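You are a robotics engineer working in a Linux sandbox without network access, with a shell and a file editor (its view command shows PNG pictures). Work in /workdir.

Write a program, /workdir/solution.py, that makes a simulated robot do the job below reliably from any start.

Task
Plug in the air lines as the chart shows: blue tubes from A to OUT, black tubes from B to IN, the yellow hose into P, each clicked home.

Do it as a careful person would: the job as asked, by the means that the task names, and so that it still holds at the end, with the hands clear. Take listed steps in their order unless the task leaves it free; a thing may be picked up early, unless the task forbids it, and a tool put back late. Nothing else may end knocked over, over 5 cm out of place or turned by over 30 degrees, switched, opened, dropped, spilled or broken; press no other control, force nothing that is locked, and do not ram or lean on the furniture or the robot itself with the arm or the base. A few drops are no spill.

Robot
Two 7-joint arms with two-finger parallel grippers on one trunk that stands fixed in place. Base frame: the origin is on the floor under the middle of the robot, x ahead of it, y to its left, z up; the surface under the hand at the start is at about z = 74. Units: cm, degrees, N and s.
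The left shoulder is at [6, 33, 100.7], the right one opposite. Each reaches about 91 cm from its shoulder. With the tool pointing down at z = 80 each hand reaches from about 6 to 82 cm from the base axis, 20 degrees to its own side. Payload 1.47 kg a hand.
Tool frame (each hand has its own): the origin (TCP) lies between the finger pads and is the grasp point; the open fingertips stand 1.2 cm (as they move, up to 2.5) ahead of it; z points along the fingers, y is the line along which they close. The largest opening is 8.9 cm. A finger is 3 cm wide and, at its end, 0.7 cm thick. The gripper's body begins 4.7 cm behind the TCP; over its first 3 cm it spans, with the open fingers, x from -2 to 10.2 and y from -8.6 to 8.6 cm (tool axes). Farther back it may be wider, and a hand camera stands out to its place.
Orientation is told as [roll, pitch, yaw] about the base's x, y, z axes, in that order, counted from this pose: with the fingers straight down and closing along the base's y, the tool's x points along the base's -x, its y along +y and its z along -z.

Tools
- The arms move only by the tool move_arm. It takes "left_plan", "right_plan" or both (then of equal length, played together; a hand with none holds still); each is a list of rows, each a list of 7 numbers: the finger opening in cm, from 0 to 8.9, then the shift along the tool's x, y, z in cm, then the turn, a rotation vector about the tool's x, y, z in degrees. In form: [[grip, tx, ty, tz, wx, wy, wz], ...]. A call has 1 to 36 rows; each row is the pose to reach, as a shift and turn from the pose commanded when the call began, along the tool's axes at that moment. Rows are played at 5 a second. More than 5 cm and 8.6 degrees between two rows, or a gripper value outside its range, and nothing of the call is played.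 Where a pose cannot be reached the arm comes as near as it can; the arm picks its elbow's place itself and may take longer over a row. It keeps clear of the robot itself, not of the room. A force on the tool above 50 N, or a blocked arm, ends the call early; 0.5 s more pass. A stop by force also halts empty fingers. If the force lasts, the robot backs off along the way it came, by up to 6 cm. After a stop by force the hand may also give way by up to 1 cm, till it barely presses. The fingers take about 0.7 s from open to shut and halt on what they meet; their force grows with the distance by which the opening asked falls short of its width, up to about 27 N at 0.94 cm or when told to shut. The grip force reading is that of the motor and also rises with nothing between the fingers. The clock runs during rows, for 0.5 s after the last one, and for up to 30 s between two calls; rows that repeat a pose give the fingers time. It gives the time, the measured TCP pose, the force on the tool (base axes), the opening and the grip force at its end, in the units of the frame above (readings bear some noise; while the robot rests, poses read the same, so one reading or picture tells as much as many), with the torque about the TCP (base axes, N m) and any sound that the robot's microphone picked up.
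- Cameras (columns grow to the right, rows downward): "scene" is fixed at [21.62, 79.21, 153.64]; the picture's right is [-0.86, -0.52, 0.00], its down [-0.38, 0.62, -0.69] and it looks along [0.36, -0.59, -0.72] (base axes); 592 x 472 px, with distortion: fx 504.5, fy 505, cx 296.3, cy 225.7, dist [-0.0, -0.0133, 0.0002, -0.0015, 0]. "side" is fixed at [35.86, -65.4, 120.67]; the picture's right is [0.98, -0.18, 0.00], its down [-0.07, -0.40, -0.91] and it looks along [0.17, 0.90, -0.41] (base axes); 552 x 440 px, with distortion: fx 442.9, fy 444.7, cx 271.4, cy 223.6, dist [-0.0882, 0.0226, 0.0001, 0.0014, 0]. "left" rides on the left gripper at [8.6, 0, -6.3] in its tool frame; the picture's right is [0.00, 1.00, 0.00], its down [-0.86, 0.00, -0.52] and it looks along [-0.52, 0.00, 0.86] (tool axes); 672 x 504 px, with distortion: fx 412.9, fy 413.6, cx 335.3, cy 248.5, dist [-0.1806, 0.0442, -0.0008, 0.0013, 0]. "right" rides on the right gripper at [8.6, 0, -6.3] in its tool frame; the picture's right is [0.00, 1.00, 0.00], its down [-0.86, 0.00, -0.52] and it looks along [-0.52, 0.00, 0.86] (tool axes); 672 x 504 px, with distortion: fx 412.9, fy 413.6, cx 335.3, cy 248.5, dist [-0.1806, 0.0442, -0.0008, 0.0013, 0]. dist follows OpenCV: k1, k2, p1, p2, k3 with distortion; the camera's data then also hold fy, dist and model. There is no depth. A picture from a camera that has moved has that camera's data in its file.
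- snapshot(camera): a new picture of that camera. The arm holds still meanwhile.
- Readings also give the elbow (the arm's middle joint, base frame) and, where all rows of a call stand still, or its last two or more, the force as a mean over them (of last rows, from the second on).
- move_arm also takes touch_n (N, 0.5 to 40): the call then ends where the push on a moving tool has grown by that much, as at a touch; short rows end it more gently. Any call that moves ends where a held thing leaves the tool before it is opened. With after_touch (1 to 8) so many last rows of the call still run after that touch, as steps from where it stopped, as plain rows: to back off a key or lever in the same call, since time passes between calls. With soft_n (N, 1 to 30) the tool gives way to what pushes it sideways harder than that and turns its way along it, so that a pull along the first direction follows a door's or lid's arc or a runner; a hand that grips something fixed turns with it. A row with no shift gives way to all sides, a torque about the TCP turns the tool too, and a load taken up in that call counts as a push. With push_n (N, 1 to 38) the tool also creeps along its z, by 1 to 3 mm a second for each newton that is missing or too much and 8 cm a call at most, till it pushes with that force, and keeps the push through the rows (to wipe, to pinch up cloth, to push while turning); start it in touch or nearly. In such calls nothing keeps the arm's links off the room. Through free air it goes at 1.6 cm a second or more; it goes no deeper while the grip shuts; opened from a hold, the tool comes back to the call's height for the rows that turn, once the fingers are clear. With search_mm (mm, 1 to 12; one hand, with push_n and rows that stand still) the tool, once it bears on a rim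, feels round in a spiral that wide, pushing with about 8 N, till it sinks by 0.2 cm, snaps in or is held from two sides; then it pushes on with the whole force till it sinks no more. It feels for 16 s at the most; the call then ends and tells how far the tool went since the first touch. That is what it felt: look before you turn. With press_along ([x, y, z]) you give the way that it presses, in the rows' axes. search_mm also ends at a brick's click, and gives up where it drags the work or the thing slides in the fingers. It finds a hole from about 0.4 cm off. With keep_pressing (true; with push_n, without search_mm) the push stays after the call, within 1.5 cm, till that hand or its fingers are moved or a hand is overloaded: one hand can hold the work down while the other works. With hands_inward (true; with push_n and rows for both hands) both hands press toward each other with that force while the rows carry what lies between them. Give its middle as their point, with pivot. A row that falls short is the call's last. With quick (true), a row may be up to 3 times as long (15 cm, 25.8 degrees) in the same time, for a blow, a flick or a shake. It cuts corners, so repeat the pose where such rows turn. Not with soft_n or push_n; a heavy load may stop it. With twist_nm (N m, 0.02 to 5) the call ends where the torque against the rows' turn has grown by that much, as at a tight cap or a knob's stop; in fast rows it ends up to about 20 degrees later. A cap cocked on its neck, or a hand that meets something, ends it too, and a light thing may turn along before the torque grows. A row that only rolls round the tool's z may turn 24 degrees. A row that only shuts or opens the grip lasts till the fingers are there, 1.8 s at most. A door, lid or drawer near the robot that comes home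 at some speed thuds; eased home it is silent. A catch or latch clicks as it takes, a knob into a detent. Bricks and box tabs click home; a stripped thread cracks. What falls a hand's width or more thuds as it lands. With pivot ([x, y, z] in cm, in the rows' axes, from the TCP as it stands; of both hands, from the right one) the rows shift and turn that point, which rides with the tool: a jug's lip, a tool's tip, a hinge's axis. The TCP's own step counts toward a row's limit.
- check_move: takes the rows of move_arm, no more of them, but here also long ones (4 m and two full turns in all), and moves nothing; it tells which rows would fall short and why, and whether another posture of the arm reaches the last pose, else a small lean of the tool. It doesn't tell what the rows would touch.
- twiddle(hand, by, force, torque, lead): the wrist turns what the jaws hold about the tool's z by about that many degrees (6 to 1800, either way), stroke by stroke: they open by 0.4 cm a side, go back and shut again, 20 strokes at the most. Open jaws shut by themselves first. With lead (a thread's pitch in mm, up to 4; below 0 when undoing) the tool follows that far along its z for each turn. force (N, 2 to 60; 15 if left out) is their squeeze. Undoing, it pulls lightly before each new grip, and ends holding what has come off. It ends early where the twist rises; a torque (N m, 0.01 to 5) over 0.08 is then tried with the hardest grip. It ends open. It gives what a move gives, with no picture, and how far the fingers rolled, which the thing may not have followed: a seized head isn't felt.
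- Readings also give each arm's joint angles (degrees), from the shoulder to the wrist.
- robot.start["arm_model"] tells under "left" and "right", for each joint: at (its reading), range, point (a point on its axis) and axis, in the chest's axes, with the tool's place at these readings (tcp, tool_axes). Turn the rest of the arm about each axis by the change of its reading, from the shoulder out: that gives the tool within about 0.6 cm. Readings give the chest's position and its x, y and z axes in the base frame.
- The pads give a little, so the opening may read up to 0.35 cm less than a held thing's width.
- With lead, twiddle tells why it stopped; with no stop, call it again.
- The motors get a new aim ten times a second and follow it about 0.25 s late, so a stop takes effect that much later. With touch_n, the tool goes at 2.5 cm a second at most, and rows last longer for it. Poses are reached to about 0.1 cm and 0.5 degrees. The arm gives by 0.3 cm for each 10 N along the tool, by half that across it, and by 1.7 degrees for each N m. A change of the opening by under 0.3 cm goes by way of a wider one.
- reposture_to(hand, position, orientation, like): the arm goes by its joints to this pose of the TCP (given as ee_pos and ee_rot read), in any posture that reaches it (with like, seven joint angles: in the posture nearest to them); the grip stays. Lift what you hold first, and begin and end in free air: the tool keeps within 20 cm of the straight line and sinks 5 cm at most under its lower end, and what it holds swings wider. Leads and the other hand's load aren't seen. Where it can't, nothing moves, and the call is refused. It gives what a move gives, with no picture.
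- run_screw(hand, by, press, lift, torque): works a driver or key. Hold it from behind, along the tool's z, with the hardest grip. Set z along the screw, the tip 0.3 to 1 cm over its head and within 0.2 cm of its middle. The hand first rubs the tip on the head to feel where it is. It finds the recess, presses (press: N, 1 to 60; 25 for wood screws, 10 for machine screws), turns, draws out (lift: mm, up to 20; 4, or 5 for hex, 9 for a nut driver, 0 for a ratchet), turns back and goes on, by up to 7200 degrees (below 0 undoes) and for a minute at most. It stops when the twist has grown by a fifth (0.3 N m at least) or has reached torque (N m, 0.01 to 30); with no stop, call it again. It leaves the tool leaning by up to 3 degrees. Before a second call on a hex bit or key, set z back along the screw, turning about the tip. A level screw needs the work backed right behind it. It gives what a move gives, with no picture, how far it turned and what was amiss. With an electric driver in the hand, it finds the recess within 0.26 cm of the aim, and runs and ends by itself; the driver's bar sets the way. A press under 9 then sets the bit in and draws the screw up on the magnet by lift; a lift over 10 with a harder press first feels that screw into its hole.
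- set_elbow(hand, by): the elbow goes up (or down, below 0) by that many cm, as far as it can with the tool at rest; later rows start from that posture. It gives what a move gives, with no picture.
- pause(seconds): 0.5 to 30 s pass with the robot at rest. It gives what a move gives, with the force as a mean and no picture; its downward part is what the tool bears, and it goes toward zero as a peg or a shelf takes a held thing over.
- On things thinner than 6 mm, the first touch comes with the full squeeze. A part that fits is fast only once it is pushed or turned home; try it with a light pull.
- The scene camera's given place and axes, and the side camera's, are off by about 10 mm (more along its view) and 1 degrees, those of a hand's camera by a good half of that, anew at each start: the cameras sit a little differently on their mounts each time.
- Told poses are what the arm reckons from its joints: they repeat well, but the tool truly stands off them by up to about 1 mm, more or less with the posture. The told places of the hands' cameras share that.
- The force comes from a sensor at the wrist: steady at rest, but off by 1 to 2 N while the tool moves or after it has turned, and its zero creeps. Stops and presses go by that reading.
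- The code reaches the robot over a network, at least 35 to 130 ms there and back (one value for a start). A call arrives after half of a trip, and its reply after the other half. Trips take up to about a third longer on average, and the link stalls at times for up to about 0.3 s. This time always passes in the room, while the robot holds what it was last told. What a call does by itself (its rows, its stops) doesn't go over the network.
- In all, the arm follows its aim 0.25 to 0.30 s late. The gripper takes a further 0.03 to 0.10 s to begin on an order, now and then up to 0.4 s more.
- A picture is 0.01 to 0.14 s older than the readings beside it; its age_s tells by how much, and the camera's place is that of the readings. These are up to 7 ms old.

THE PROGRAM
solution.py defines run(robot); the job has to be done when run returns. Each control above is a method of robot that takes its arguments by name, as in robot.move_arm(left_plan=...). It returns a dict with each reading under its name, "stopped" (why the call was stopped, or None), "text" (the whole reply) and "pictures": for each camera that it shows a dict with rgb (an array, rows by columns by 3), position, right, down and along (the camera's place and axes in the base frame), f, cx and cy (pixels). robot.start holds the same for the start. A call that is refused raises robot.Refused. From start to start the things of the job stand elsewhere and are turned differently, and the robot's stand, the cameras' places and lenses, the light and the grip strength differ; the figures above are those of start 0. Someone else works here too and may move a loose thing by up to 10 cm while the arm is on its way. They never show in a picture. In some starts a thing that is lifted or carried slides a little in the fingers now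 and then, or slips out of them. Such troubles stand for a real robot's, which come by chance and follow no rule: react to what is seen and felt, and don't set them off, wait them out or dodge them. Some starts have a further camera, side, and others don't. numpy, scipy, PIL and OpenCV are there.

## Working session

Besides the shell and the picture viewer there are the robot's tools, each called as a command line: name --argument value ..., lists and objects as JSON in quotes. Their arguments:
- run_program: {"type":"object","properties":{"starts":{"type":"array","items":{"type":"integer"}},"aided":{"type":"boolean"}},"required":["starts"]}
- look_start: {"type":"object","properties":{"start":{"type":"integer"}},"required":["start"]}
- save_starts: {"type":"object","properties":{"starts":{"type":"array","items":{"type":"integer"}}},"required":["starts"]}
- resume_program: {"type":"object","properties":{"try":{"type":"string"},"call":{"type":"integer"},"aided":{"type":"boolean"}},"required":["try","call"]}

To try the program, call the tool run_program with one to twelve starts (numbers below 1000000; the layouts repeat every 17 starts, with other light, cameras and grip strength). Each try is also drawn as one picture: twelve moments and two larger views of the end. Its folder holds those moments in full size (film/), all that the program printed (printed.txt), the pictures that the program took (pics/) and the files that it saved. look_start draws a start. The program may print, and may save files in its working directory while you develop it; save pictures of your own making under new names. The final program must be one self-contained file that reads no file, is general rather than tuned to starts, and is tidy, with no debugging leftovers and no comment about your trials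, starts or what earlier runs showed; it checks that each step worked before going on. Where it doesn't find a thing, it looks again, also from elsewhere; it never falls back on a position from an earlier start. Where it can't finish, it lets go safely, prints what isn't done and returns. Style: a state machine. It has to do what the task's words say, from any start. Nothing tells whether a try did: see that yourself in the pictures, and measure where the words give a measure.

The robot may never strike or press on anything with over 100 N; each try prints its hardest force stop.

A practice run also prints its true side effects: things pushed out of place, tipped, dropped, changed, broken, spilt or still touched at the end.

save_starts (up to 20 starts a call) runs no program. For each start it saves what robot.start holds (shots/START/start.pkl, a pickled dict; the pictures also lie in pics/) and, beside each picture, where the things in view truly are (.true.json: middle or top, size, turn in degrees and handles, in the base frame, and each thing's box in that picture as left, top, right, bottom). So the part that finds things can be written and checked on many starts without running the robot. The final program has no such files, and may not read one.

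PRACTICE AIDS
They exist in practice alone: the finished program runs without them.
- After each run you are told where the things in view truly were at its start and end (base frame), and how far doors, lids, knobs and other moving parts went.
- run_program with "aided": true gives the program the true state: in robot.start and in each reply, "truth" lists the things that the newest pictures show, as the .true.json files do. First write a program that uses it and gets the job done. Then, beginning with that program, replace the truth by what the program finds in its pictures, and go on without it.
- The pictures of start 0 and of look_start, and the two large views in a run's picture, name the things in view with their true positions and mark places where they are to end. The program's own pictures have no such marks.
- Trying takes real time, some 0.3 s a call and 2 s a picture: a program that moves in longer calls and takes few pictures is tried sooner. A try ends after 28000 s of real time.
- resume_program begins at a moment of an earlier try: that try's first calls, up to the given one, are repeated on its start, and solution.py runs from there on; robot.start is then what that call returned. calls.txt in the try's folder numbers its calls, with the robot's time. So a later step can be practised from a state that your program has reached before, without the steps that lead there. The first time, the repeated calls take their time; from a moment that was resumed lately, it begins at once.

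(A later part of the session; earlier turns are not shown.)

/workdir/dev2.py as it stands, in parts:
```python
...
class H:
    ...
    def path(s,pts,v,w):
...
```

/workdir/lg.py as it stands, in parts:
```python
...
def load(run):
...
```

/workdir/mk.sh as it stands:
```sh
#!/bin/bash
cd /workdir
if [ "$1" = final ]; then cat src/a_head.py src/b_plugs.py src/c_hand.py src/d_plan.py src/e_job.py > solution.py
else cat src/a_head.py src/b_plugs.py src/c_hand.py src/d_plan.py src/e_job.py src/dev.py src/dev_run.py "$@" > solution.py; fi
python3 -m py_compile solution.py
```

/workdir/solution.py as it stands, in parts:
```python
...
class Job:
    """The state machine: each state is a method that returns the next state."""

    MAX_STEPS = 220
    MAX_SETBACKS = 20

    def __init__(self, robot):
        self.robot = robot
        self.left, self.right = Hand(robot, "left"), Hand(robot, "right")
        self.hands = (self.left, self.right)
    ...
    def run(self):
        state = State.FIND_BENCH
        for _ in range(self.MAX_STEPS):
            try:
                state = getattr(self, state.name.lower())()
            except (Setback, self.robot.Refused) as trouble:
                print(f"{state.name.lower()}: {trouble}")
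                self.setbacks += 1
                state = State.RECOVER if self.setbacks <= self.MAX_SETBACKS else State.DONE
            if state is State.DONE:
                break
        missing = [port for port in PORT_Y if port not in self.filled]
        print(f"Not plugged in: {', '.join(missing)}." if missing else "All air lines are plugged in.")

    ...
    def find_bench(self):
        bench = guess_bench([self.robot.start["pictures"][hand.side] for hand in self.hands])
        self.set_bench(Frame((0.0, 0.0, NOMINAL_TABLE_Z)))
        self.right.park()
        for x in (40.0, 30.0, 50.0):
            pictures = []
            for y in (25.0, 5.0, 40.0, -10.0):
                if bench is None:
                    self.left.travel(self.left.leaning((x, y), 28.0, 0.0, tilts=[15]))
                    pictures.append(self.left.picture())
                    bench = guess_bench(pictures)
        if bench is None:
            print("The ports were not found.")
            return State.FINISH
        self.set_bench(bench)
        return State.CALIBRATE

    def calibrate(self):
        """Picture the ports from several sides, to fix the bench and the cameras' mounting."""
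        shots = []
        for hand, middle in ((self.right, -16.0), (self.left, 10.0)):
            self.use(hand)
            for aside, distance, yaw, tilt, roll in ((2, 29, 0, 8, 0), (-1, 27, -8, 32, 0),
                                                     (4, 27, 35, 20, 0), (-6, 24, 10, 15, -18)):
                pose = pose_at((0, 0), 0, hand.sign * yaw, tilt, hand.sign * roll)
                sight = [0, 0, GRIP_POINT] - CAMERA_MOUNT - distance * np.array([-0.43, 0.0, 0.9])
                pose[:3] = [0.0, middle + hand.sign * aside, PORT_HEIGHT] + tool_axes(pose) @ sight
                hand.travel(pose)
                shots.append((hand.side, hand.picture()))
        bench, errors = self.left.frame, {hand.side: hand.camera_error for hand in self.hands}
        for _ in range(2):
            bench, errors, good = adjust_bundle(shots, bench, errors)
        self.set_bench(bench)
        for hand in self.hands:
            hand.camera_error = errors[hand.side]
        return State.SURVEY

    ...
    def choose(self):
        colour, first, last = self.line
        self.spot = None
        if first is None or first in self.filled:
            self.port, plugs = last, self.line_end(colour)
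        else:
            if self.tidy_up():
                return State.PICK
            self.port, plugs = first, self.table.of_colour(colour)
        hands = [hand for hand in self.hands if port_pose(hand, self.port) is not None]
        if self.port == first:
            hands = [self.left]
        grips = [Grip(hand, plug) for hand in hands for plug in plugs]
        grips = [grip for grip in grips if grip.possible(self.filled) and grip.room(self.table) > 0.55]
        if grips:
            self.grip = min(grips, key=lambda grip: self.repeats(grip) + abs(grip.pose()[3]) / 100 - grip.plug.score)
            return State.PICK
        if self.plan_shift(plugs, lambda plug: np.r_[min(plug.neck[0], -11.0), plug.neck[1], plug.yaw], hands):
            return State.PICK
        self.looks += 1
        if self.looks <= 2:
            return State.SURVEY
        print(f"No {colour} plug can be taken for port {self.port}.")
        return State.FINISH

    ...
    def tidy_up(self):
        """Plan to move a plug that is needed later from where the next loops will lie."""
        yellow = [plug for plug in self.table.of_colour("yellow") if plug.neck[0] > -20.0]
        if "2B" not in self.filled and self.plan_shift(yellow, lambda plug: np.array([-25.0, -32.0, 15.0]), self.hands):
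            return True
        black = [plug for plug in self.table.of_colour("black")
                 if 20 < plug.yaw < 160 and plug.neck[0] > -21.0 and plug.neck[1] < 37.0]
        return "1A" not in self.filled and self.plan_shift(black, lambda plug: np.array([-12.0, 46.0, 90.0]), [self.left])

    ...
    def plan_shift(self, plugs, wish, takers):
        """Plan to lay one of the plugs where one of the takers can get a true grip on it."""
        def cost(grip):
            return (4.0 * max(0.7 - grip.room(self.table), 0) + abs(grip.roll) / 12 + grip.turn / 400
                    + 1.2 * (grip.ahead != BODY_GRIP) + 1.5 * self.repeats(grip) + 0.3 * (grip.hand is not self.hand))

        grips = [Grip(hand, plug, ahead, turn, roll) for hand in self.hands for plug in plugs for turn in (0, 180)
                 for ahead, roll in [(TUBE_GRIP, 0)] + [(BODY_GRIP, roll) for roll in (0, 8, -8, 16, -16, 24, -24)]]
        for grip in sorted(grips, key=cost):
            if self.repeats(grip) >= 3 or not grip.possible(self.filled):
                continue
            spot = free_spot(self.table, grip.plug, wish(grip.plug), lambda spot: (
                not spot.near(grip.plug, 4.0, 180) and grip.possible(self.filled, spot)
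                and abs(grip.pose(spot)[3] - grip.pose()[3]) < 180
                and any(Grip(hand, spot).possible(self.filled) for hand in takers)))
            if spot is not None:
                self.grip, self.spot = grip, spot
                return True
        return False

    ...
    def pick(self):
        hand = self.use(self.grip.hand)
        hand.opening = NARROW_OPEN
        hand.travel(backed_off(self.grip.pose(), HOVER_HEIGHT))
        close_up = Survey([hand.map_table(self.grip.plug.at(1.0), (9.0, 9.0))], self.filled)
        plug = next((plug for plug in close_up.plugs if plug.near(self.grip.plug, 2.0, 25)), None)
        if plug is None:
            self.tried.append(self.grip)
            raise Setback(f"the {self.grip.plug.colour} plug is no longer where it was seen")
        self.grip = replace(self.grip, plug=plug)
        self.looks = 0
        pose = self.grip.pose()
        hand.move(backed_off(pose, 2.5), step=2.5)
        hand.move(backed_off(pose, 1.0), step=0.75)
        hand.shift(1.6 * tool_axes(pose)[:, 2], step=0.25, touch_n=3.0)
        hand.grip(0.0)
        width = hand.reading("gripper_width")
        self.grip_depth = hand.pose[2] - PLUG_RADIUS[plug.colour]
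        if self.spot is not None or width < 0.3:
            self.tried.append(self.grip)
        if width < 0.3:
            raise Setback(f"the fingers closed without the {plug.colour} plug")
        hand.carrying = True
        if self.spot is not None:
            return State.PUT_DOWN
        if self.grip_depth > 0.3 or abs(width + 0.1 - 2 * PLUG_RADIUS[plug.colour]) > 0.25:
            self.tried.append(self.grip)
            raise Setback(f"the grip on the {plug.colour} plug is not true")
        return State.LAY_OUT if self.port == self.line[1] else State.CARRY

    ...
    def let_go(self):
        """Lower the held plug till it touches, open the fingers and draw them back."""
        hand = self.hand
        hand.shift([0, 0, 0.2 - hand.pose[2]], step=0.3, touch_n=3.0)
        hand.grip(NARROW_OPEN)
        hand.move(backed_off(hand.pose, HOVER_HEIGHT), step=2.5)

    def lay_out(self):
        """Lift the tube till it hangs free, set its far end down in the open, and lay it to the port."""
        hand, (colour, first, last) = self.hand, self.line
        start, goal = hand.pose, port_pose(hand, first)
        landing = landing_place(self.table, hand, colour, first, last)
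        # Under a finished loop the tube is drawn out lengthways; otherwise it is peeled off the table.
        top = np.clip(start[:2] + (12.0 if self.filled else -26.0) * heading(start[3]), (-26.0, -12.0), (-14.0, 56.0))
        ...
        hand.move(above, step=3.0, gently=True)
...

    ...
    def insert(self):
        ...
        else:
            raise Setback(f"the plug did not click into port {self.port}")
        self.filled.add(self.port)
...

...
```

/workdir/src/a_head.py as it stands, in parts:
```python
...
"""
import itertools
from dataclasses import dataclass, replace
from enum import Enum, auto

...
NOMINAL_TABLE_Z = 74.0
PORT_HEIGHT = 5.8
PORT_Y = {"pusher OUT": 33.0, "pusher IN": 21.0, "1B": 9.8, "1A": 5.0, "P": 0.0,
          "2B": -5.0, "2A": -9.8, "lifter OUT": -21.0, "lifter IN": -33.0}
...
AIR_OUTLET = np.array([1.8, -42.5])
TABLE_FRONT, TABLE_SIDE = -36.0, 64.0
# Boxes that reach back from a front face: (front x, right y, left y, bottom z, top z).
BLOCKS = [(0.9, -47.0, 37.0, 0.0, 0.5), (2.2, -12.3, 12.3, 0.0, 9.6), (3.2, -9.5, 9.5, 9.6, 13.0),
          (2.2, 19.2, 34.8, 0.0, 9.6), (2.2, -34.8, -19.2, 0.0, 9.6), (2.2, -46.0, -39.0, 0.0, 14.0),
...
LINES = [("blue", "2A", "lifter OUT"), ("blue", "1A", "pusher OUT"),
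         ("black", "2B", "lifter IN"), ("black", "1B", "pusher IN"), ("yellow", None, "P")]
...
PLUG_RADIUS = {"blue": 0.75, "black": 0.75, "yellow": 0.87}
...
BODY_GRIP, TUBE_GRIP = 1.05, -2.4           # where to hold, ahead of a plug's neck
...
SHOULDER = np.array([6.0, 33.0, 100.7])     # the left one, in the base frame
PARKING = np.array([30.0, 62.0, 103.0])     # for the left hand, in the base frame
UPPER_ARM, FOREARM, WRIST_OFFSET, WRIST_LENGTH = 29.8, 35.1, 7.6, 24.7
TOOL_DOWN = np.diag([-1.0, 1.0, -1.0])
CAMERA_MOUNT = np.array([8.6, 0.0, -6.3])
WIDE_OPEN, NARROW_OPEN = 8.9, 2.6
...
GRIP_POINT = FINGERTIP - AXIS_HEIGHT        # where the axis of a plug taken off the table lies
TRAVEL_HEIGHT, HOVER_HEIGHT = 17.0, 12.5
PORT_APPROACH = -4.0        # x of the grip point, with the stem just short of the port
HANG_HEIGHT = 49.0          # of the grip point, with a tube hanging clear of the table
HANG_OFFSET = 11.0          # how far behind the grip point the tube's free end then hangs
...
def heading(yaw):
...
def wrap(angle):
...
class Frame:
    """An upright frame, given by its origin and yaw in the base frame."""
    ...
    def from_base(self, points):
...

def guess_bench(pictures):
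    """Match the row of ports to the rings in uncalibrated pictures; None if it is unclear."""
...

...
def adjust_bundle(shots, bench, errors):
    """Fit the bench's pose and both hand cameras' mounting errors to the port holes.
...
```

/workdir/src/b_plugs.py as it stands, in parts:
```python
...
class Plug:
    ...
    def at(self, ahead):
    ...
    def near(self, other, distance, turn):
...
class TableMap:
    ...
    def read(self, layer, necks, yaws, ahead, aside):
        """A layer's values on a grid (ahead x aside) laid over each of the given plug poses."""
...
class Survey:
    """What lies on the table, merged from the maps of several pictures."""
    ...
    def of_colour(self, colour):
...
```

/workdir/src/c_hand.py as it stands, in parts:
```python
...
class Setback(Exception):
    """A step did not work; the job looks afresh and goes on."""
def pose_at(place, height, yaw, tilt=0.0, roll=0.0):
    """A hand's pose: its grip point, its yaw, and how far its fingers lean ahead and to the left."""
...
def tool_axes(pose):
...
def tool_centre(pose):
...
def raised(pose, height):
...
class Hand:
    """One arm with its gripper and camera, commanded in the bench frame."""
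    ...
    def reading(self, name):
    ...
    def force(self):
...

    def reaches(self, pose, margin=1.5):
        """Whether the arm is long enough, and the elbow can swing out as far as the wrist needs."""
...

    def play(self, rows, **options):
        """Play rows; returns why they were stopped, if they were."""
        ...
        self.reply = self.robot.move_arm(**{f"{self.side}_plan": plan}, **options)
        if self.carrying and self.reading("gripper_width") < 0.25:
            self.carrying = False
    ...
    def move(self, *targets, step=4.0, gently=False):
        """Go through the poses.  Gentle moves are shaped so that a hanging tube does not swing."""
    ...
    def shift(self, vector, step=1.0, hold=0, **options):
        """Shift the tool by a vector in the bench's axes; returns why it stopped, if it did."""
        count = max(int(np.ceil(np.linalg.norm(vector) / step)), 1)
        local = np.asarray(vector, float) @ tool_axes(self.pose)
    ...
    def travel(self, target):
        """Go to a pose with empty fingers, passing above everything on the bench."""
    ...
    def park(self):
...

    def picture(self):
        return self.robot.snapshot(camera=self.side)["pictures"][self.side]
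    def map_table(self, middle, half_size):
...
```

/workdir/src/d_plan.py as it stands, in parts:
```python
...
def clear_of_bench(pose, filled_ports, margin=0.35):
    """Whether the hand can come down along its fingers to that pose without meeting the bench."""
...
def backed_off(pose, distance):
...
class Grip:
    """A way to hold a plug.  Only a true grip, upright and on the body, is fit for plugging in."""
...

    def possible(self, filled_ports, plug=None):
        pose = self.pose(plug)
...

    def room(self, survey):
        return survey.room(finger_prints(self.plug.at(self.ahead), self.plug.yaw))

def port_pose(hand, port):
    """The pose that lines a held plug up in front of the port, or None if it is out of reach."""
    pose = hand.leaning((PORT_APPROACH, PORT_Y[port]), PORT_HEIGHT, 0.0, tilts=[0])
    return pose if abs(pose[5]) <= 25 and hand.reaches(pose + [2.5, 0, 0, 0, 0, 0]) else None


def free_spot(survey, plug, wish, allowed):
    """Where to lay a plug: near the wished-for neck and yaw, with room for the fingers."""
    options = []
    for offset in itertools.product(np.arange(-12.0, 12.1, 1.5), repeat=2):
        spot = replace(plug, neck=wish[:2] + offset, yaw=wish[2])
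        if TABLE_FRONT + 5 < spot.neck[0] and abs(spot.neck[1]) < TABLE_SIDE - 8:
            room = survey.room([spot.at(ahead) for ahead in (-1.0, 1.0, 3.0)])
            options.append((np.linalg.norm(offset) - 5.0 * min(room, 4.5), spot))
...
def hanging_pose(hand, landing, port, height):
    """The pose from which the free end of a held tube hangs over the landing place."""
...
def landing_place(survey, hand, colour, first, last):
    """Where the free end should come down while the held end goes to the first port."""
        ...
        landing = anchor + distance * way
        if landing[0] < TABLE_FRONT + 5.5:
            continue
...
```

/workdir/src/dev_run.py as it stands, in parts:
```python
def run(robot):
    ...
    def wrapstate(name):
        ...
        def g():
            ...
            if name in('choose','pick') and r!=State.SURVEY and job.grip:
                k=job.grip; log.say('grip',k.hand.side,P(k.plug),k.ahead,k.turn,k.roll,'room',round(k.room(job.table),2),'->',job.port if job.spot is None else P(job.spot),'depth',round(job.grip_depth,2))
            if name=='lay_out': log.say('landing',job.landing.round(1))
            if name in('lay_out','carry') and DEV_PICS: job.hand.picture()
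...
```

View /workdir/view/a.png

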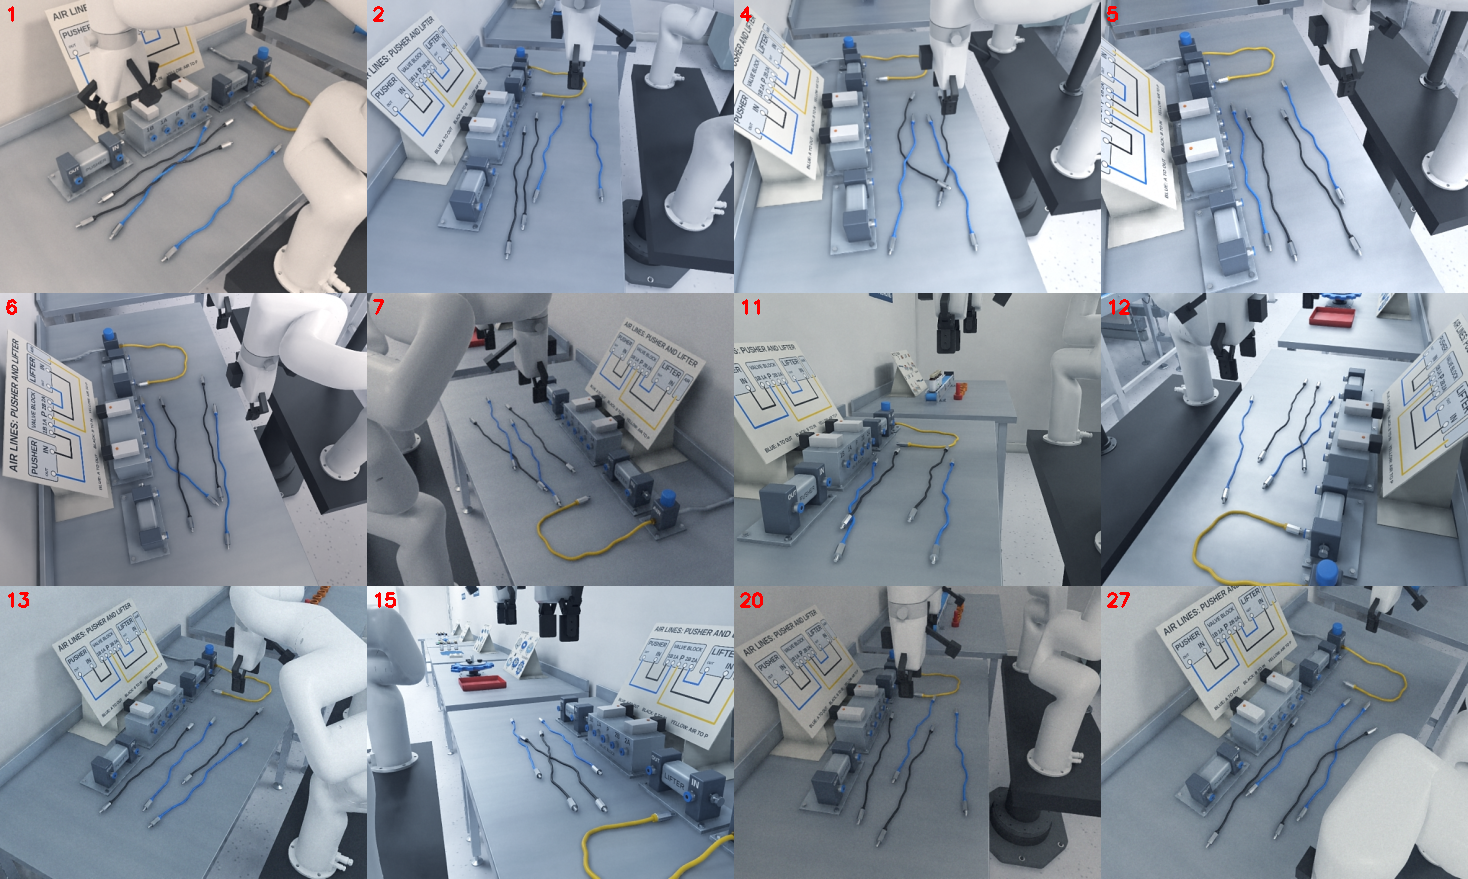

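```bash
cd /workdir && python3 - <<'EOF'
import re
def sub(path,old,new,count=1):
    s=open(path).read(); assert old in s,(path,old); open(path,'w').write(s.replace(old,new,count))
def between(path,a,b,new):
    s=open(path).read(); i=s.index(a); j=s.index(b,i); open(path,'w').write(s[:i]+new+s[j:])
sub('src/a_head.py','import itertools\n','import itertools\nfrom contextlib import suppress\n')
sub('src/a_head.py','TABLE_FRONT, TABLE_SIDE = -36.0, 64.0\n','TABLE_FRONT, TABLE_SIDE = -36.0, 64.0\nTUBE_REACH = 44.0           # from a port to the neck of the plug at the far end of its tube, at most\n')
between('src/c_hand.py','    def reaches(','    def play(','''    def strain(self, pose):
        """How far the arm must stretch, or its elbow swing out for the wrist: 0 is easy, 1 its limit."""
        axes = tool_axes(pose)
        span = (tool_centre(pose) - WRIST_LENGTH * axes[:, 2] - self.shoulder) @ axes
        spare = UPPER_ARM + FOREARM - np.hypot(span[2], np.hypot(span[0], span[1]) - WRIST_OFFSET)
        turn = self.sign * (pose[3] - self.bearing(pose))
        turn += wrap(-self.sign * np.degrees(np.arctan2(span[1], -span[0])) - turn)
        far, length = np.linalg.norm(span), FOREARM + WRIST_OFFSET
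        swing = np.degrees(np.arccos(np.clip((length ** 2 + far ** 2 - UPPER_ARM ** 2) / (2 * length * far), -1, 0.99)))
        return max((6.0 - spare) / 4.5, (13.0 - turn) / swing, (turn - 315.0) / 20.0, 0.0)

    def leaning(self, place, height, yaw, tilts=range(-40, 41, 5)):
        """That pose, leaning by as little as brings it within easy reach."""
        leans = sorted(itertools.product(tilts, range(-40, 41, 5)), key=lambda lean: np.hypot(*lean))
        poses = [pose_at(place, height, yaw, *lean) for lean in leans if np.hypot(*lean) <= 40]
        easy = next((pose for pose in poses if self.strain(pose) < 0.55), None)
        return min(poses, key=self.strain) if easy is None else easy

''')
sub('src/c_hand.py','count = max(int(np.ceil(np.linalg.norm(vector) / step)), 1)','count = int(np.clip(np.ceil(np.linalg.norm(vector) / step), 1, 30))')
sub('src/c_hand.py','    def picture(self):','''    def unwind(self):
        """Give the arm its natural posture again, with the tool where it is."""
        bearing = self.bearing(self.pose)
        like = [-self.sign * (bearing + self.frame.yaw), 0.0, 0.0, 110.0, 0.0, 80.0,
                np.clip(self.sign * (self.pose[3] - bearing) - 180.0, -170.0, 170.0)]
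        with suppress(self.robot.Refused):
            self.reply = self.robot.reposture_to(hand=self.side, position=self.reading("ee_pos"),
                                                 orientation=self.reading("ee_rot"),
                                                 like=[float(angle) for angle in like])

    def picture(self):''')
between('src/d_plan.py','    def possible(','    def room(','''    def strain(self, plug=None):
        pose = self.pose(plug)
        return max(self.hand.strain(pose), self.hand.strain(backed_off(pose, HOVER_HEIGHT)))

    def possible(self, filled_ports, plug=None):
        return self.strain(plug) < 0.95 and clear_of_bench(self.pose(plug), filled_ports)

''')
between('src/d_plan.py','def port_pose(','def free_spot(','''def port_pose(hand, port):
    """The pose that lines a held plug up in front of the port, or None if it is out of reach."""
    home = hand.leaning((PORT_HOME, PORT_Y[port]), PORT_HEIGHT, 0.0, tilts=[0])
    return np.r_[PORT_APPROACH, home[1:]] if abs(home[5]) <= 30 and hand.strain(home) < 0.7 else None


def under_loop(plug, filled_ports):
    """Whether the plug lies where a finished line may hang over it."""
    spans = [sorted((PORT_Y[first], PORT_Y[last])) for _, first, last in LINES if first and last in filled_ports]
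    return plug.neck[0] > -21.0 and any(low - 3.0 < plug.neck[1] < high + 3.0 for low, high in spans)


''')
sub('src/a_head.py','PORT_APPROACH = -4.0        # x of the grip point, with the stem just short of the port\n','PORT_APPROACH = -4.0        # x of the grip point, with the stem just short of the port ...\nPORT_HOME = -2.0            # ... and with the plug home\n')
sub('src/d_plan.py','if landing[0] < TABLE_FRONT + 5.5:','if landing[0] < TABLE_FRONT + 8.0:')
EOF
cat > src/e_job.py <<'EOF'

# ---------------------------------------------------------------------------------------------
# The job

class State(Enum):
    FIND_BENCH = auto()
    CALIBRATE = auto()
    SURVEY = auto()
    CHOOSE = auto()
    PICK = auto()
    PUT_DOWN = auto()
    LAY_OUT = auto()
    CARRY = auto()
    INSERT = auto()
    RECOVER = auto()
    FINISH = auto()
    DONE = auto()


class Job:
    """The state machine: each state is a method that returns the next state."""

    MAX_STEPS = 260
    MAX_SETBACKS = 20

    def __init__(self, robot):
        self.robot = robot
        self.left, self.right = Hand(robot, "left"), Hand(robot, "right")
        self.hands = (self.left, self.right)
        self.hand = self.left       # the one at work; the other is parked
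        self.calibrated = False
        self.filled = set()         # ports whose plugs have clicked home
        self.table = None           # the newest Survey
        self.looks = 0              # surveys in a row that showed nothing to take
        self.grip = None            # how the plug in hand is held
        self.grip_depth = 0.0       # how far its axis lies ahead of the grip point
        self.port = None            # where it is to go ...
        self.spot = None            # ... or where it is to be laid down
        self.free_end = None        # where the other end of the line in work should lie
        self.bystanders = []        # plugs that lay on the table while that line was in the air
        self.tried = []             # grips that failed or only shifted a plug
        self.setbacks = 0

    def run(self):
        state, steps = State.FIND_BENCH, 0
        while state is not State.DONE:
            steps += 1
            if state is State.SURVEY and steps > self.MAX_STEPS:
                state = State.FINISH
            try:
                state = getattr(self, state.name.lower())()
            except (Setback, self.robot.Refused) as trouble:
                print(f"{state.name.lower()}: {trouble}")
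                self.setbacks += 1
                state = State.RECOVER if self.setbacks <= self.MAX_SETBACKS + 3 else State.DONE
        missing = [port for port in PORT_Y if port not in self.filled]
        print(f"Not plugged in: {', '.join(missing)}." if missing else "All air lines are plugged in.")

    def use(self, hand):
        if hand is not self.hand:
            self.hand.park()
        self.hand = hand
        return hand

    def set_bench(self, bench):
        for hand in self.hands:
            hand.frame = bench

    @property
    def line(self):
        return next((line for line in LINES if line[2] not in self.filled), None)

    @property
    def half_done(self):
        return self.line[1] in self.filled

    # --- Finding the bench

    def find_bench(self):
        """Find the row of ports in the first pictures, or else search the table for it."""
        pictures = [self.robot.start["pictures"][hand.side] for hand in self.hands]
        bench = None if self.setbacks else guess_bench(pictures)
        self.set_bench(Frame((0.0, 0.0, NOMINAL_TABLE_Z)))
        self.right.park()
        for x in np.roll([40.0, 30.0, 47.0], self.setbacks):
            pictures = []
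            for y in (25.0, 5.0, 40.0, -10.0):
                if bench is None:
                    self.use(self.left).travel(self.left.leaning((x, y), 28.0, 0.0, tilts=[15]))
                    pictures.append(self.left.picture())
                    bench = guess_bench(pictures)
        if bench is None:
            print("The ports were not found.")
            return State.FINISH
        self.set_bench(bench)
        return State.CALIBRATE

    def calibrate(self):
        """Picture the ports from several sides, to fix the bench and the cameras' mounting."""
        shots = []
        for hand, middle in ((self.right, -16.0), (self.left, 10.0)):
            self.use(hand)
            for aside, distance, yaw, tilt, roll in ((2, 29, 0, 8, 0), (-1, 27, -8, 32, 0),
                                                     (4, 27, 35, 20, 0), (-6, 24, 10, 15, -18)):
                pose = pose_at((0, 0), 0, hand.sign * yaw, tilt, hand.sign * roll)
                sight = [0, 0, GRIP_POINT] - CAMERA_MOUNT - distance * np.array([-0.43, 0.0, 0.9])
                pose[:3] = [0.0, middle + hand.sign * aside, PORT_HEIGHT] + tool_axes(pose) @ sight
                hand.travel(pose)
                shots.append((hand.side, hand.picture()))
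        bench, errors = self.left.frame, {hand.side: hand.camera_error for hand in self.hands}
        for _ in range(2):
            bench, errors, good = adjust_bundle(shots, bench, errors)
        if min(good.values()) < 3:
            raise Setback("the pictures of the ports do not agree")
        self.set_bench(bench)
        for hand in self.hands:
            hand.camera_error = errors[hand.side]
        self.calibrated = True
        return State.SURVEY

    # --- Looking and choosing

    def look_from(self, hand, eye, height, yaw):
        hand.opening = WIDE_OPEN
        hand.travel(hand.leaning(eye + CAMERA_MOUNT[0] * heading(yaw), height, yaw))
        return hand.map_table((-15.0, eye[1] + 15.0 * heading(yaw)[1]), (22.0, 33.0))

    def survey(self):
        """Look where a tube's free end was laid, or else at the whole table, each time from more sides."""
        if self.line is None:
            return State.FINISH
        if self.half_done and not self.looks:
            hand = self.use(self.right if PORT_Y[self.line[2]] < 0 else self.left)
            yaw = hand.sign * 90.0
            maps = [self.look_from(hand, self.free_end - 11.0 * heading(yaw), 24.0, yaw)]
        else:
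            views = [(-34.0, -22.0, 35.0, 0.0), (-34.0, 6.0, 35.0, 0.0), (-17.0, 27.0, 31.0, 90.0)]
            if self.looks:
                views += [(-17.0, 40.0, 24.0, 90.0), (-2.0, 20.0, 28.0, 180.0), (-17.0, -20.0, 28.0, 90.0)]
            nudge = np.array([-2.0, -5.0]) * max(self.looks - 1, 0)
            maps = [self.look_from(self.use(self.left), nudge + (x, y), height, yaw) for x, y, height, yaw in views]
        self.table = Survey(maps, self.filled)
        return State.CHOOSE

    def choose(self):
        """Choose the next plug and the grip on it, or one that has to be shifted first."""
        colour, first, last = self.line
        self.spot = None
        if first is None or self.half_done:
            self.port, plugs = last, self.free_plug() if first else self.table.of_colour(colour)
            hands = [hand for hand in self.hands if port_pose(hand, last) is not None]
        elif self.tidy_up():
            return State.PICK
        else:
            self.port, plugs, hands = first, self.table.of_colour(colour), [self.left]
        grips = [Grip(hand, plug) for hand in hands for plug in plugs]
        grips = [grip for grip in grips if grip.possible(self.filled) and grip.room(self.table) > 0.55]
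        if grips:
            self.grip = min(grips, key=lambda grip: (
                self.repeats(grip) + abs(grip.pose()[3]) / 100 - grip.plug.score + 2.0 * grip.strain()
                + abs(port_pose(grip.hand, self.port)[5]) / 20 + under_loop(grip.plug, self.filled)))
            return State.PICK
        if self.plan_shift(plugs, lambda plug: np.r_[min(plug.neck[0], -11.0), plug.neck[1], plug.yaw], hands):
            return State.PICK
        self.looks += 1
        if self.looks <= 3:
            return State.SURVEY
        print(f"No {colour} plug can be taken for port {self.port}.")
        return State.FINISH

    def free_plug(self):
        """The other plug of the half-plugged line, as a list of one or none."""
        colour, first, _ = self.line
        plugs = [plug for plug in self.table.of_colour(colour)
                 if np.linalg.norm(plug.neck - [0.0, PORT_Y[first]]) < TUBE_REACH + 3.0
                 and not any(plug.near(other, 1.5, 15) for other in self.bystanders)]
        plugs.sort(key=lambda plug: np.linalg.norm(plug.at(3.0) - self.free_end))
        return [plug for plug in plugs[:1] if self.looks or np.linalg.norm(plug.at(3.0) - self.free_end) < 11.0]

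    def tidy_up(self):
        """Plan to move a plug that is needed later from where the next loops will lie."""
        yellow = [plug for plug in self.table.of_colour("yellow") if plug.neck[0] > -20.0]
        if "2B" not in self.filled and self.plan_shift(yellow, lambda plug: np.array([-25.0, -32.0, 15.0]), self.hands):
            return True
        black = [plug for plug in self.table.of_colour("black")
                 if 20 < plug.yaw < 160 and plug.neck[0] > -21.0 and plug.neck[1] < 37.0]
        return "1A" not in self.filled and self.plan_shift(black, lambda plug: np.array([-12.0, 46.0, 90.0]), [self.left])

    def repeats(self, grip):
        return sum(grip.ahead == other.ahead and grip.plug.near(other.plug, 4.0, 60) for other in self.tried)

    def plan_shift(self, plugs, wish, takers):
        """Plan to lay one of the plugs where one of the takers can get a true grip on it."""
        def cost(grip):
            return (4.0 * max(0.7 - grip.room(self.table), 0) + abs(grip.roll) / 12 + grip.turn / 400
                    + 1.2 * (grip.ahead != BODY_GRIP) + 1.5 * self.repeats(grip) + 0.3 * (grip.hand is not self.hand)
                    + grip.strain() + 2.0 * under_loop(grip.plug, self.filled))

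        grips = [Grip(hand, plug, ahead, turn, roll) for hand in self.hands for plug in plugs for turn in (0, 180)
                 for ahead, roll in [(TUBE_GRIP, 0)] + [(BODY_GRIP, roll) for roll in (0, 8, -8, 16, -16, 24, -24)]]
        for grip in sorted(grips, key=cost):
            if self.repeats(grip) >= 3 or not grip.possible(self.filled):
                continue
            spot = free_spot(self.table, grip.plug, wish(grip.plug), lambda spot: (
                not spot.near(grip.plug, 4.0, 180) and grip.possible(self.filled, spot)
                and abs(grip.pose(spot)[3] - grip.pose()[3]) < 180
                and any(Grip(hand, spot).possible(self.filled) for hand in takers)))
            if spot is not None:
                self.grip, self.spot = grip, spot
                return True
        return False

    # --- Handling a plug

    def pick(self):
        """Look again from close by, come down till a fingertip meets the table, and grip."""
        hand = self.use(self.grip.hand)
        self.tried.append(self.grip)
        hand.opening = NARROW_OPEN
        hand.travel(backed_off(self.grip.pose(), HOVER_HEIGHT))
        close_up = Survey([hand.map_table(self.grip.plug.at(1.0), (9.0, 9.0))], self.filled)
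        plug = next((plug for plug in close_up.plugs if plug.near(self.grip.plug, 2.0, 25)), None)
        if plug is None:
            raise Setback(f"the {self.grip.plug.colour} plug does not show where it was seen")
        self.grip = replace(self.grip, plug=plug)
        self.looks = 0
        pose = self.grip.pose()
        hand.move(backed_off(pose, 2.5), step=2.5)
        hand.move(backed_off(pose, 1.0), step=0.75)
        hand.shift(1.6 * tool_axes(pose)[:, 2], step=0.25, touch_n=3.0)
        hand.grip(0.0)
        width = hand.reading("gripper_width")
        self.grip_depth = hand.pose[2] - PLUG_RADIUS[plug.colour]
        if width < 0.3:
            raise Setback(f"the fingers closed without the {plug.colour} plug")
        hand.carrying = True
        if self.spot is not None:
            return State.PUT_DOWN
        if self.grip_depth > 0.3 or abs(width + 0.1 - 2 * PLUG_RADIUS[plug.colour]) > 0.25:
            raise Setback(f"the grip on the {plug.colour} plug is not true")
        return State.LAY_OUT if self.port == self.line[1] else State.CARRY

    def put_down(self):
        hand, goal = self.hand, self.grip.pose(self.spot)
        hand.move(backed_off(hand.pose, 3.0), backed_off(goal, 3.0), backed_off(goal, 1.0), step=2.0)
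        self.let_go()
        return State.SURVEY

    def let_go(self):
        """Lower the held plug till it touches, open the fingers and draw them back."""
        hand = self.hand
        hand.shift([0, 0, 0.2 - hand.pose[2]], step=0.3, touch_n=3.0)
        hand.grip(NARROW_OPEN)
        if self.half_done:
            self.free_end = hand.pose[:2]
        hand.move(backed_off(hand.pose, HOVER_HEIGHT), step=2.5)

    def lay_out(self):
        """Lift the tube till it hangs free, set its far end down in the open, and lay it to the port."""
        hand, (colour, first, last) = self.hand, self.line
        start, goal = hand.pose, port_pose(hand, first)
        self.free_end = landing_place(self.table, hand, colour, first, last)
        self.bystanders = self.table.plugs
        # Under a finished loop the tube is drawn out lengthways; otherwise it is peeled off the table.
        top = np.clip(start[:2] + (12.0 if self.filled else -26.0) * heading(start[3]), (-26.0, -12.0), (-14.0, 56.0))
        shares = (0.0, 0.8, 1.0, 1.0) if self.filled else (0.0, 0.15, 0.55, 1.0)
        hand.move(*(hand.leaning(start[:2] + share * (top - start[:2]), height, start[3])
                    for share, height in zip(shares, (3.0, 15.0, 32.0, HANG_HEIGHT))), step=3.0, gently=True)
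        above = hanging_pose(hand, self.free_end, first, HANG_HEIGHT)
        hand.move(above, step=3.0, gently=True)
        hand.move(*(hand.leaning(above[:2] + share * (goal[:2] - above[:2]), height, above[3] * (1 - share))
                    for share, height in ((0.0, 40.0), (0.35, 29.0), (0.75, 17.0))),
                  raised(goal, 10.0) - [1.5, 0, 0, 0, 0, 0], step=2.2, gently=True)
        return State.INSERT

    def carry(self):
        hand = self.hand
        start, goal = hand.pose, port_pose(hand, self.port)
        hand.move(raised(start, 5.0), raised((start + goal) / 2, 12.0) - [3.0, 0, 0, 0, 0, 0],
                  raised(goal, 10.0) - [1.5, 0, 0, 0, 0, 0], step=2.5, gently=True)
        return State.INSERT

    def insert(self):
        """Feel the stem into the port, push it home, and let go once it holds."""
        hand = self.hand
        goal = backed_off(port_pose(hand, self.port), self.grip_depth)
        for search_mm in (5, 8):
            hand.move(goal - [0.5, 0, 0, 0, 0, 0], step=1.5)
            hand.move(goal, goal, goal)
            unloaded = hand.force[0]
            hand.shift([0, 0, 0], hold=2, push_n=22.0, search_mm=search_mm,
                       press_along=[float(value) for value in tool_axes(goal)[0]])
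            if self.seated(unloaded):
                break
            hand.shift([PORT_APPROACH - 1.0 - hand.pose[0], 0, 0], step=0.5)
        else:
            raise Setback(f"the plug did not click into port {self.port}")
        self.filled.add(self.port)
        self.tried = []
        hand.grip(NARROW_OPEN + 0.3)
        hand.move(backed_off(hand.pose, 3.0) - [0.3, 0, 0, 0, 0, 0],
                  backed_off(hand.pose, 11.0) - [5.0, 0, 0, 0, 0, 0], step=2.5)
        return State.SURVEY

    def seated(self, unloaded):
        """Whether the plug has gone in, and holds against a light pull."""
        hand = self.hand
        clicked = "snap" in str(hand.reply.get("heard", ""))
        if not clicked and hand.pose[0] < PORT_HOME - 0.5:
            return False
        hand.shift([-0.7, 0, 0], step=0.35, hold=2)
        holds = hand.force[0] - unloaded > 5.0
        if holds:
            hand.shift([0.55, 0, 0], step=0.35)
        return holds

    # --- Ending a step that failed, and ending the job

    def recover(self):
        """Lay down what is held, get clear of the table and start afresh with a thorough look."""
        hand = self.hand
        if hand.carrying:
            pose = hand.pose
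            place = np.array([min(pose[0], -13.0), pose[1]])
            with suppress(Setback):
                hand.move(np.r_[place, pose[2:]], hand.leaning(place, 2.0, pose[3]), step=2.0)
            with suppress(Setback):
                self.let_go()
        hand.grip(max(hand.opening, NARROW_OPEN))
        with suppress(Setback):
            hand.move(backed_off(hand.pose, np.clip(TRAVEL_HEIGHT - hand.pose[2], 0.0, 8.0)))
        with suppress(Setback):
            place = hand.frame.from_base(RESTING * [1, hand.sign, 1])
            hand.travel(pose_at(place, place[2], hand.sign * 45.0))
        hand.unwind()
        if self.setbacks > self.MAX_SETBACKS:
            return State.FINISH
        self.looks = max(self.looks, 1) if self.calibrated else 0
        return State.SURVEY if self.calibrated else State.FIND_BENCH

    def finish(self):
        for hand in self.hands:
            hand.park()
        return State.DONE


def run(robot):
    Job(robot).run()
EOF
python3 - <<'EOF'
def sub(path,old,new,count=1):
    s=open(path).read(); assert old in s,(path,old); open(path,'w').write(s.replace(old,new,count))
sub('/workdir/src/a_head.py','PARKING = np.array([30.0, 62.0, 103.0])     # for the left hand, in the base frame\n','PARKING = np.array([30.0, 62.0, 103.0])     # for the left hand, out of the way ...\nRESTING = np.array([35.0, 30.0, 105.0])     # ... and in free air over the table\n')
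sub('/workdir/src/dev_run.py',"job.landing.round(1)","job.free_end.round(1)")
sub('/workdir/src/dev_run.py',"'room',round(k.room(job.table),2),","'room',round(k.room(job.table),2),'strain',round(k.strain(),2),")
EOF
./mk.sh && python3 - <<'EOF'
import os; os.chdir('/workdir')
import sys; sys.path.insert(0,'.')
import pickle,solution as s
class Rb: start=pickle.load(open('shots/0/start.pkl','rb'))
for X0,Y0 in ((55,25),(60,25),(60,20),(65,15),(65,10),(65,5),(55,15),(60,10)):
    for side in('left','right'):
        H=s.Hand(Rb,side); H.frame=s.Frame((X0,Y0,74))
        print(X0,Y0,side[0],[None if p is None else int(p[5]) for port in s.PORT_Y for p in [s.port_pose(H,port)]])
EOF
```

```text
55 25 l [None, 20, 0, 0, 0, 0, 0, 0, 0]
55 25 r [None, None, None, None, 20, 10, 0, 0, 0]
60 25 l [None, 20, 0, 0, 0, 0, 0, 0, 0]
60 25 r [None, None, None, None, None, 20, 10, 0, 0]
60 20 l [None, 10, 0, 0, 0, 0, 0, 0, -5]
60 20 r [None, None, None, None, 20, 10, 0, 0, 0]
65 15 l [30, 0, 0, 0, 0, 0, 0, -5, -30]
65 15 r [None, None, None, None, 25, 10, 0, 0, 0]
65 10 l [20, 0, 0, 0, 0, 0, 0, -15, None]
65 10 r [None, None, None, 25, 10, 0, 0, 0, 0]
65 5 l [5, 0, 0, 0, 0, 0, 0, -25, None]
65 5 r [None, None, 25, 10, 0, 0, 0, 0, 0]
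55 15 l [25, 0, 0, 0, 0, 0, 0, 0, -5]
55 15 r [None, None, 20, 10, 0, 0, 0, 0, 0]
60 10 l [15, 0, 0, 0, 0, 0, 0, 0, -25]
60 10 r [None, None, 20, 10, 0, 0, 0, 0, 0]
```

```bash
cd /workdir && cat > ed.py <<'EOF'
def sub(path,old,new,count=1):
    s=open(path).read(); assert old in s,(path,old); open(path,'w').write(s.replace(old,new,count))
def between(path,a,b,new):
    s=open(path).read(); i=s.index(a); j=s.index(b,i); open(path,'w').write(s[:i]+new+s[j:])
EOF
python3 - <<'EOF'
from ed import *
between('src/c_hand.py','    def strain(','    def leaning(','''    def strain(self, pose):
        """How far the arm must stretch, or its elbow swing out for the wrist: 0 is easy, 1 its limit."""
        axes = tool_axes(pose)
        span = (tool_centre(pose) - WRIST_LENGTH * axes[:, 2] - self.shoulder) @ axes
        spare = UPPER_ARM + FOREARM - np.hypot(span[2], np.hypot(span[0], span[1]) - WRIST_OFFSET)
        far, length = np.linalg.norm(span), FOREARM + WRIST_OFFSET
        swing = np.arccos(np.clip((length ** 2 + far ** 2 - UPPER_ARM ** 2) / (2 * length * far), -1, 0.99))
        up = axes[2] - span * (span @ axes[2]) / far ** 2
        forearm = np.cos(swing) * span / far - np.sin(swing) * up / np.linalg.norm(up)
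        roughly = self.sign * (pose[3] - self.bearing(pose))
        natural, most = (roughly + wrap(-self.sign * np.degrees(np.arctan2(way[1], -way[0])) - roughly)
                         for way in (forearm, span))
        most = max(most + np.degrees(swing), natural + 1.0)
        return max((6.0 - spare) / 4.5, (13.0 - natural) / (most - natural), (natural - 315.0) / 20.0, 0.0)

''')
EOF
./mk.sh && cat > t_port.py <<'EOF'
import pickle,solution as s
class Rb: start=pickle.load(open('shots/0/start.pkl','rb'))
for X0,Y0 in ((55,25),(60,25),(60,20),(65,15),(65,10),(65,5),(55,15),(60,10)):
    for side in('left','right'):
        H=s.Hand(Rb,side); H.frame=s.Frame((X0,Y0,74))
        print(X0,Y0,side[0],[None if p is None else int(p[5]) for port in s.PORT_Y for p in [s.port_pose(H,port)]])
H=s.Hand(Rb,'left'); H.frame=s.Frame((60,25,74))
print([round(H.strain(s.pose_at((-2,33),5.8,0,0,r)),2) for r in range(0,41,5)])
EOF
python3 t_port.py
```

```text
55 25 l [30, 15, 0, 0, 0, 0, 0, 0, 0]
55 25 r [None, None, None, None, 20, 10, 0, 0, 0]
60 25 l [30, 15, 0, 0, 0, 0, 0, 0, 0]
60 25 r [None, None, None, None, None, 20, 10, 0, 0]
60 20 l [25, 5, 0, 0, 0, 0, 0, 0, -5]
60 20 r [None, None, None, None, 20, 10, 0, 0, 0]
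65 15 l [20, 0, 0, 0, 0, 0, 0, -5, -30]
65 15 r [None, None, None, None, 25, 10, 0, 0, 0]
65 10 l [15, 0, 0, 0, 0, 0, 0, -15, None]
65 10 r [None, None, None, 25, 10, 0, 0, 0, 0]
65 5 l [5, 0, 0, 0, 0, 0, 0, -25, None]
65 5 r [None, None, 25, 10, 0, 0, 0, 0, 0]
55 15 l [15, 0, 0, 0, 0, 0, 0, 0, -5]
55 15 r [None, None, 20, 10, 0, 0, 0, 0, 0]
60 10 l [10, 0, 0, 0, 0, 0, 0, 0, -25]
60 10 r [None, None, 20, 10, 0, 0, 0, 0, 0]
[np.float64(1.3), np.float64(1.22), np.float64(1.13), np.float64(1.02), np.float64(0.88), np.float64(0.69), np.float64(0.41), np.float64(0.0), 0.0]
```

```bash
cd /workdir && python3 - <<'EOF'
from ed import *
sub('src/d_plan.py','if abs(home[5]) <= 30 and hand.strain(home) < 0.7 else None','if hand.strain(home) < 0.7 else None')
EOF
./mk.sh
```

```text
(no output)
```

run_program --starts '[10,1,4,5]' --aided true

```text
start 10: the program ran to its end; ended at 519 s after 254 calls; force stops 0; side effects: none; picture: runs/012_start10/film.png
truly, at the start (base frame, cm): blue air tube middle [41.5, 24.3, 74.4]; blue air plug middle [42.5, 2.2, 74.7], turned 177.0 degrees; blue air plug middle [39.5, 46.5, 74.7], turned 2.0 degrees; black air tube middle [42.1, 31.9, 74.6]; black air plug middle [36.6, 10.6, 74.7], turned 157.0 degrees; black air plug middle [42.0, 54.0, 74.7], turned 8.0 degrees; blue air tube middle [52.5, 26.1, 74.4]; blue air plug middle [48.9, 4.1, 74.7], turned 171.0 degrees; blue air plug middle [55.0, 48.4, 74.7], turned -4.0 degrees; black air tube middle [56.8, 43.2, 74.4]; black air plug middle [58.7, 20.9, 74.7], turned -175.0 degrees; black air plug middle [54.7, 65.4, 74.7], turned 5.0 degrees; yellow air hose middle [44.6, -12.9, 74.8]; yellow air plug middle [52.0, -3.5, 74.8], turned -89.0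 degrees
truly, at the end (base frame, cm): blue air tube middle [47.4, 10.5, 76.9]; blue air plug middle [58.7, 4.0, 79.8], turned -90.0 degrees; blue air plug middle [58.6, 15.2, 79.8], turned -91.0 degrees; black air tube middle [49.8, 7.1, 78.3]; black air plug middle [58.6, -8.0, 79.8], turned -91.0 degrees; black air plug middle [58.6, 20.0, 79.8], turned -90.0 degrees; blue air tube middle [48.9, 43.8, 78.0]; blue air plug middle [58.6, 58.0, 79.8], turned -89.0 degrees; blue air plug middle [58.6, 30.0, 79.8], turned -91.0 degrees; black air tube middle [47.0, 39.6, 78.0]; black air plug middle [58.6, 46.0, 79.8], turned -90.0 degrees; black air plug middle [58.6, 34.8, 79.8], turned -89.0 degrees; yellow air hose middle [51.9, 3.1, 77.8]; yellow air plug middle [58.7, 24.8, 79.8], turned -85.0 degrees; white bottle middle [56.7, -75.5, 85.0], turned -61.0 degrees; white bottle middle [56.5, -80.7, 85.0], turned -90.0 degrees
All air lines are plugged in.

start 1: the program ran to its end; ended at 587 s after 292 calls; force stops 0; side effects: none; picture: runs/012_start1/film.png
truly, at the start (base frame, cm): blue air tube middle [30.3, 30.1, 74.4]; blue air plug middle [32.8, 7.9, 74.7], turned -174.0 degrees; blue air plug middle [27.8, 52.3, 74.7], turned 6.0 degrees; black air tube middle [46.2, 39.7, 74.7]; black air plug middle [43.6, 17.7, 74.7], turned 168.0 degrees; black air plug middle [47.2, 61.8, 74.7], turned -5.0 degrees; blue air tube middle [46.8, 36.4, 74.7]; blue air plug middle [53.7, 15.5, 74.7], turned -156.0 degrees; blue air plug middle [40.5, 57.8, 74.7], turned 21.0 degrees; black air tube middle [50.4, 31.9, 74.4]; black air plug middle [50.1, 9.6, 74.7], turned -179.0 degrees; black air plug middle [50.2, 54.2, 74.7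], turned 2.0 degrees; yellow air hose middle [41.5, -10.6, 74.8]; yellow air plug middle [51.5, -1.8, 74.8], turned -97.0 degrees; air line chart middle [77.4, 23.9, 91.6], turned -91.0 degrees
truly, at the end (base frame, cm): blue air tube middle [44.1, 44.5, 78.5]; blue air plug middle [53.6, 30.0, 79.8], turned -91.0 degrees; blue air plug middle [53.6, 57.9, 79.8], turned -89.0 degrees; black air tube middle [41.9, 39.7, 78.4]; black air plug middle [53.6, 34.8, 79.8], turned 90.0 degrees; black air plug middle [53.6, 46.0, 79.8], turned 90.0 degrees; blue air tube middle [42.6, 9.2, 76.8]; blue air plug middle [53.8, 3.9, 79.7], turned -90.0 degrees; blue air plug middle [53.7, 15.2, 79.8], turned -90.0 degrees; black air tube middle [44.7, 6.8, 78.2]; black air plug middle [53.7, -8.0, 79.8], turned -91.0 degrees; black air plug middle [53.6, 20.0, 79.8], turned -90.0 degrees; yellow air hose middle [46.8, 2.9, 77.7]; yellow air plug middle [53.7, 24.8, 79.8], turned -85.0 degrees; white bottle middle [51.7, -75.5, 85.0], turned -61.0 degrees; white bottle middle [51.4, -80.7, 85.0], turned -90.0 degrees
pick: the black plug does not show where it was seen
pick: the blue plug does not show where it was seen
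All air lines are plugged in.

start 4: the program ran to its end; ended at 551 s after 259 calls; force stops 0; side effects: none; picture: runs/012_start4/film.png
truly, at the start (base frame, cm): blue air tube middle [43.0, 31.3, 74.6]; blue air plug middle [45.4, 9.1, 74.7], turned -174.0 degrees; blue air plug middle [41.9, 53.5, 74.7], turned -1.0 degrees; black air tube middle [42.2, 18.9, 74.4]; black air plug middle [39.4, -3.3, 74.7], turned 176.0 degrees; black air plug middle [47.7, 40.4, 74.7], turned -22.0 degrees; blue air tube middle [55.9, 30.0, 74.6]; blue air plug middle [50.9, 8.4, 74.7], turned 171.0 degrees; blue air plug middle [61.9, 51.6, 74.7], turned -17.0 degrees; black air tube middle [53.7, 17.7, 74.4]; black air plug middle [49.5, -3.3, 74.7], turned 152.0 degrees; black air plug middle [46.2, 36.7, 75.5], turned 39.0 degrees; yellow air hose middle [50.6, -23.3, 74.8]; yellow air plug middle [59.4, -15.0, 74.8], turned -90.0 degrees
truly, at the end (base frame, cm): blue air tube middle [54.1, 34.5, 78.2]; blue air plug middle [63.6, 20.0, 79.8], turned -91.0 degrees; blue air plug middle [63.6, 47.9, 79.8], turned -89.0 degrees; black air tube middle [54.8, -3.1, 78.4]; black air plug middle [63.6, -18.0, 79.8], turned -91.0 degrees; black air plug middle [63.6, 9.9, 79.8], turned -89.0 degrees; blue air tube middle [52.2, -0.7, 76.8]; blue air plug middle [63.6, 5.2, 79.8], turned -90.0 degrees; blue air plug middle [63.6, -6.0, 79.7], turned -90.0 degrees; black air tube middle [52.0, 29.6, 78.1]; black air plug middle [63.6, 36.0, 79.8], turned -90.0 degrees; black air plug middle [63.6, 24.8, 79.8], turned -90.0 degrees; yellow air hose middle [56.8, -7.0, 77.8]; yellow air plug middle [63.7, 14.8, 79.8], turned -85.0 degrees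; white bottle middle [61.7, -85.5, 85.0], turned -61.0 degrees
All air lines are plugged in.

start 5: the program ran to its end; ended at 739 s after 379 calls; force stops 0; side effects: none; picture: runs/012_start5/film.png
truly, at the start (base frame, cm): blue air tube middle [36.9, 10.4, 74.4]; blue air plug middle [37.9, -11.9, 74.7], turned -178.0 degrees; blue air plug middle [36.0, 32.8, 74.7], turned 2.0 degrees; black air tube middle [39.9, 23.6, 74.4]; black air plug middle [41.7, 1.3, 74.7], turned -175.0 degrees; black air plug middle [37.7, 45.9, 74.7], turned 5.0 degrees; blue air tube middle [56.5, 17.1, 74.4]; blue air plug middle [56.1, -5.2, 74.7], turned 180.0 degrees; blue air plug middle [56.4, 39.5, 74.7], turned 0.0 degrees; black air tube middle [52.0, 20.8, 74.4]; black air plug middle [52.3, -1.5, 74.7], turned -179.0 degrees; black air plug middle [51.7, 43.2, 74.7], turned 1.0 degrees; yellow air hose middle [46.7, -27.9, 74.8]; yellow air plug middle [57.1, -19.3, 74.8], turned -84.0 degrees
truly, at the end (base frame, cm): blue air tube middle [47.1, -4.5, 77.6]; blue air plug middle [58.7, 0.2, 79.8], turned -91.0 degrees; blue air plug middle [58.6, -11.0, 79.8], turned -90.0 degrees; black air tube middle [39.8, 23.6, 74.4]; black air plug middle [41.7, 1.3, 74.7], turned -173.0 degrees; black air plug middle [37.7, 45.9, 74.7], turned 5.0 degrees; blue air tube middle [56.1, 3.0, 77.9]; blue air plug middle [43.5, 2.8, 74.7], turned 42.0 degrees; blue air plug middle [54.6, 19.2, 75.0], turned 54.0 degrees; black air tube middle [49.2, 35.6, 74.4]; black air plug middle [51.7, 13.4, 74.7], turned -171.0 degrees; black air plug middle [47.9, 57.9, 74.7], turned 1.0 degrees; yellow air hose middle [41.6, -33.0, 74.8]; yellow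 air plug middle [35.2, -16.0, 74.8], turned -15.0 degrees; white bottle middle [56.7, -90.5, 85.0], turned -61.0 degrees
lay_out: the left arm did not get there (out of reach)
lay_out: the left arm did not get there (out of reach)
pick: the blue plug does not show where it was seen
pick: the blue plug does not show where it was seen
pick: the blue plug does not show where it was seen
pick: the blue plug does not show where it was seen
pick: the blue plug does not show where it was seen
pick: the blue plug does not show where it was seen
pick: the blue plug does not show where it was seen
pick: the blue plug does not show where it was seen
pick: the blue plug does not show where it was seen
No blue plug can be taken for port 1A.
Not plugged in: pusher OUT, pusher IN, 1B, 1A, P, 2B, lifter IN.
```

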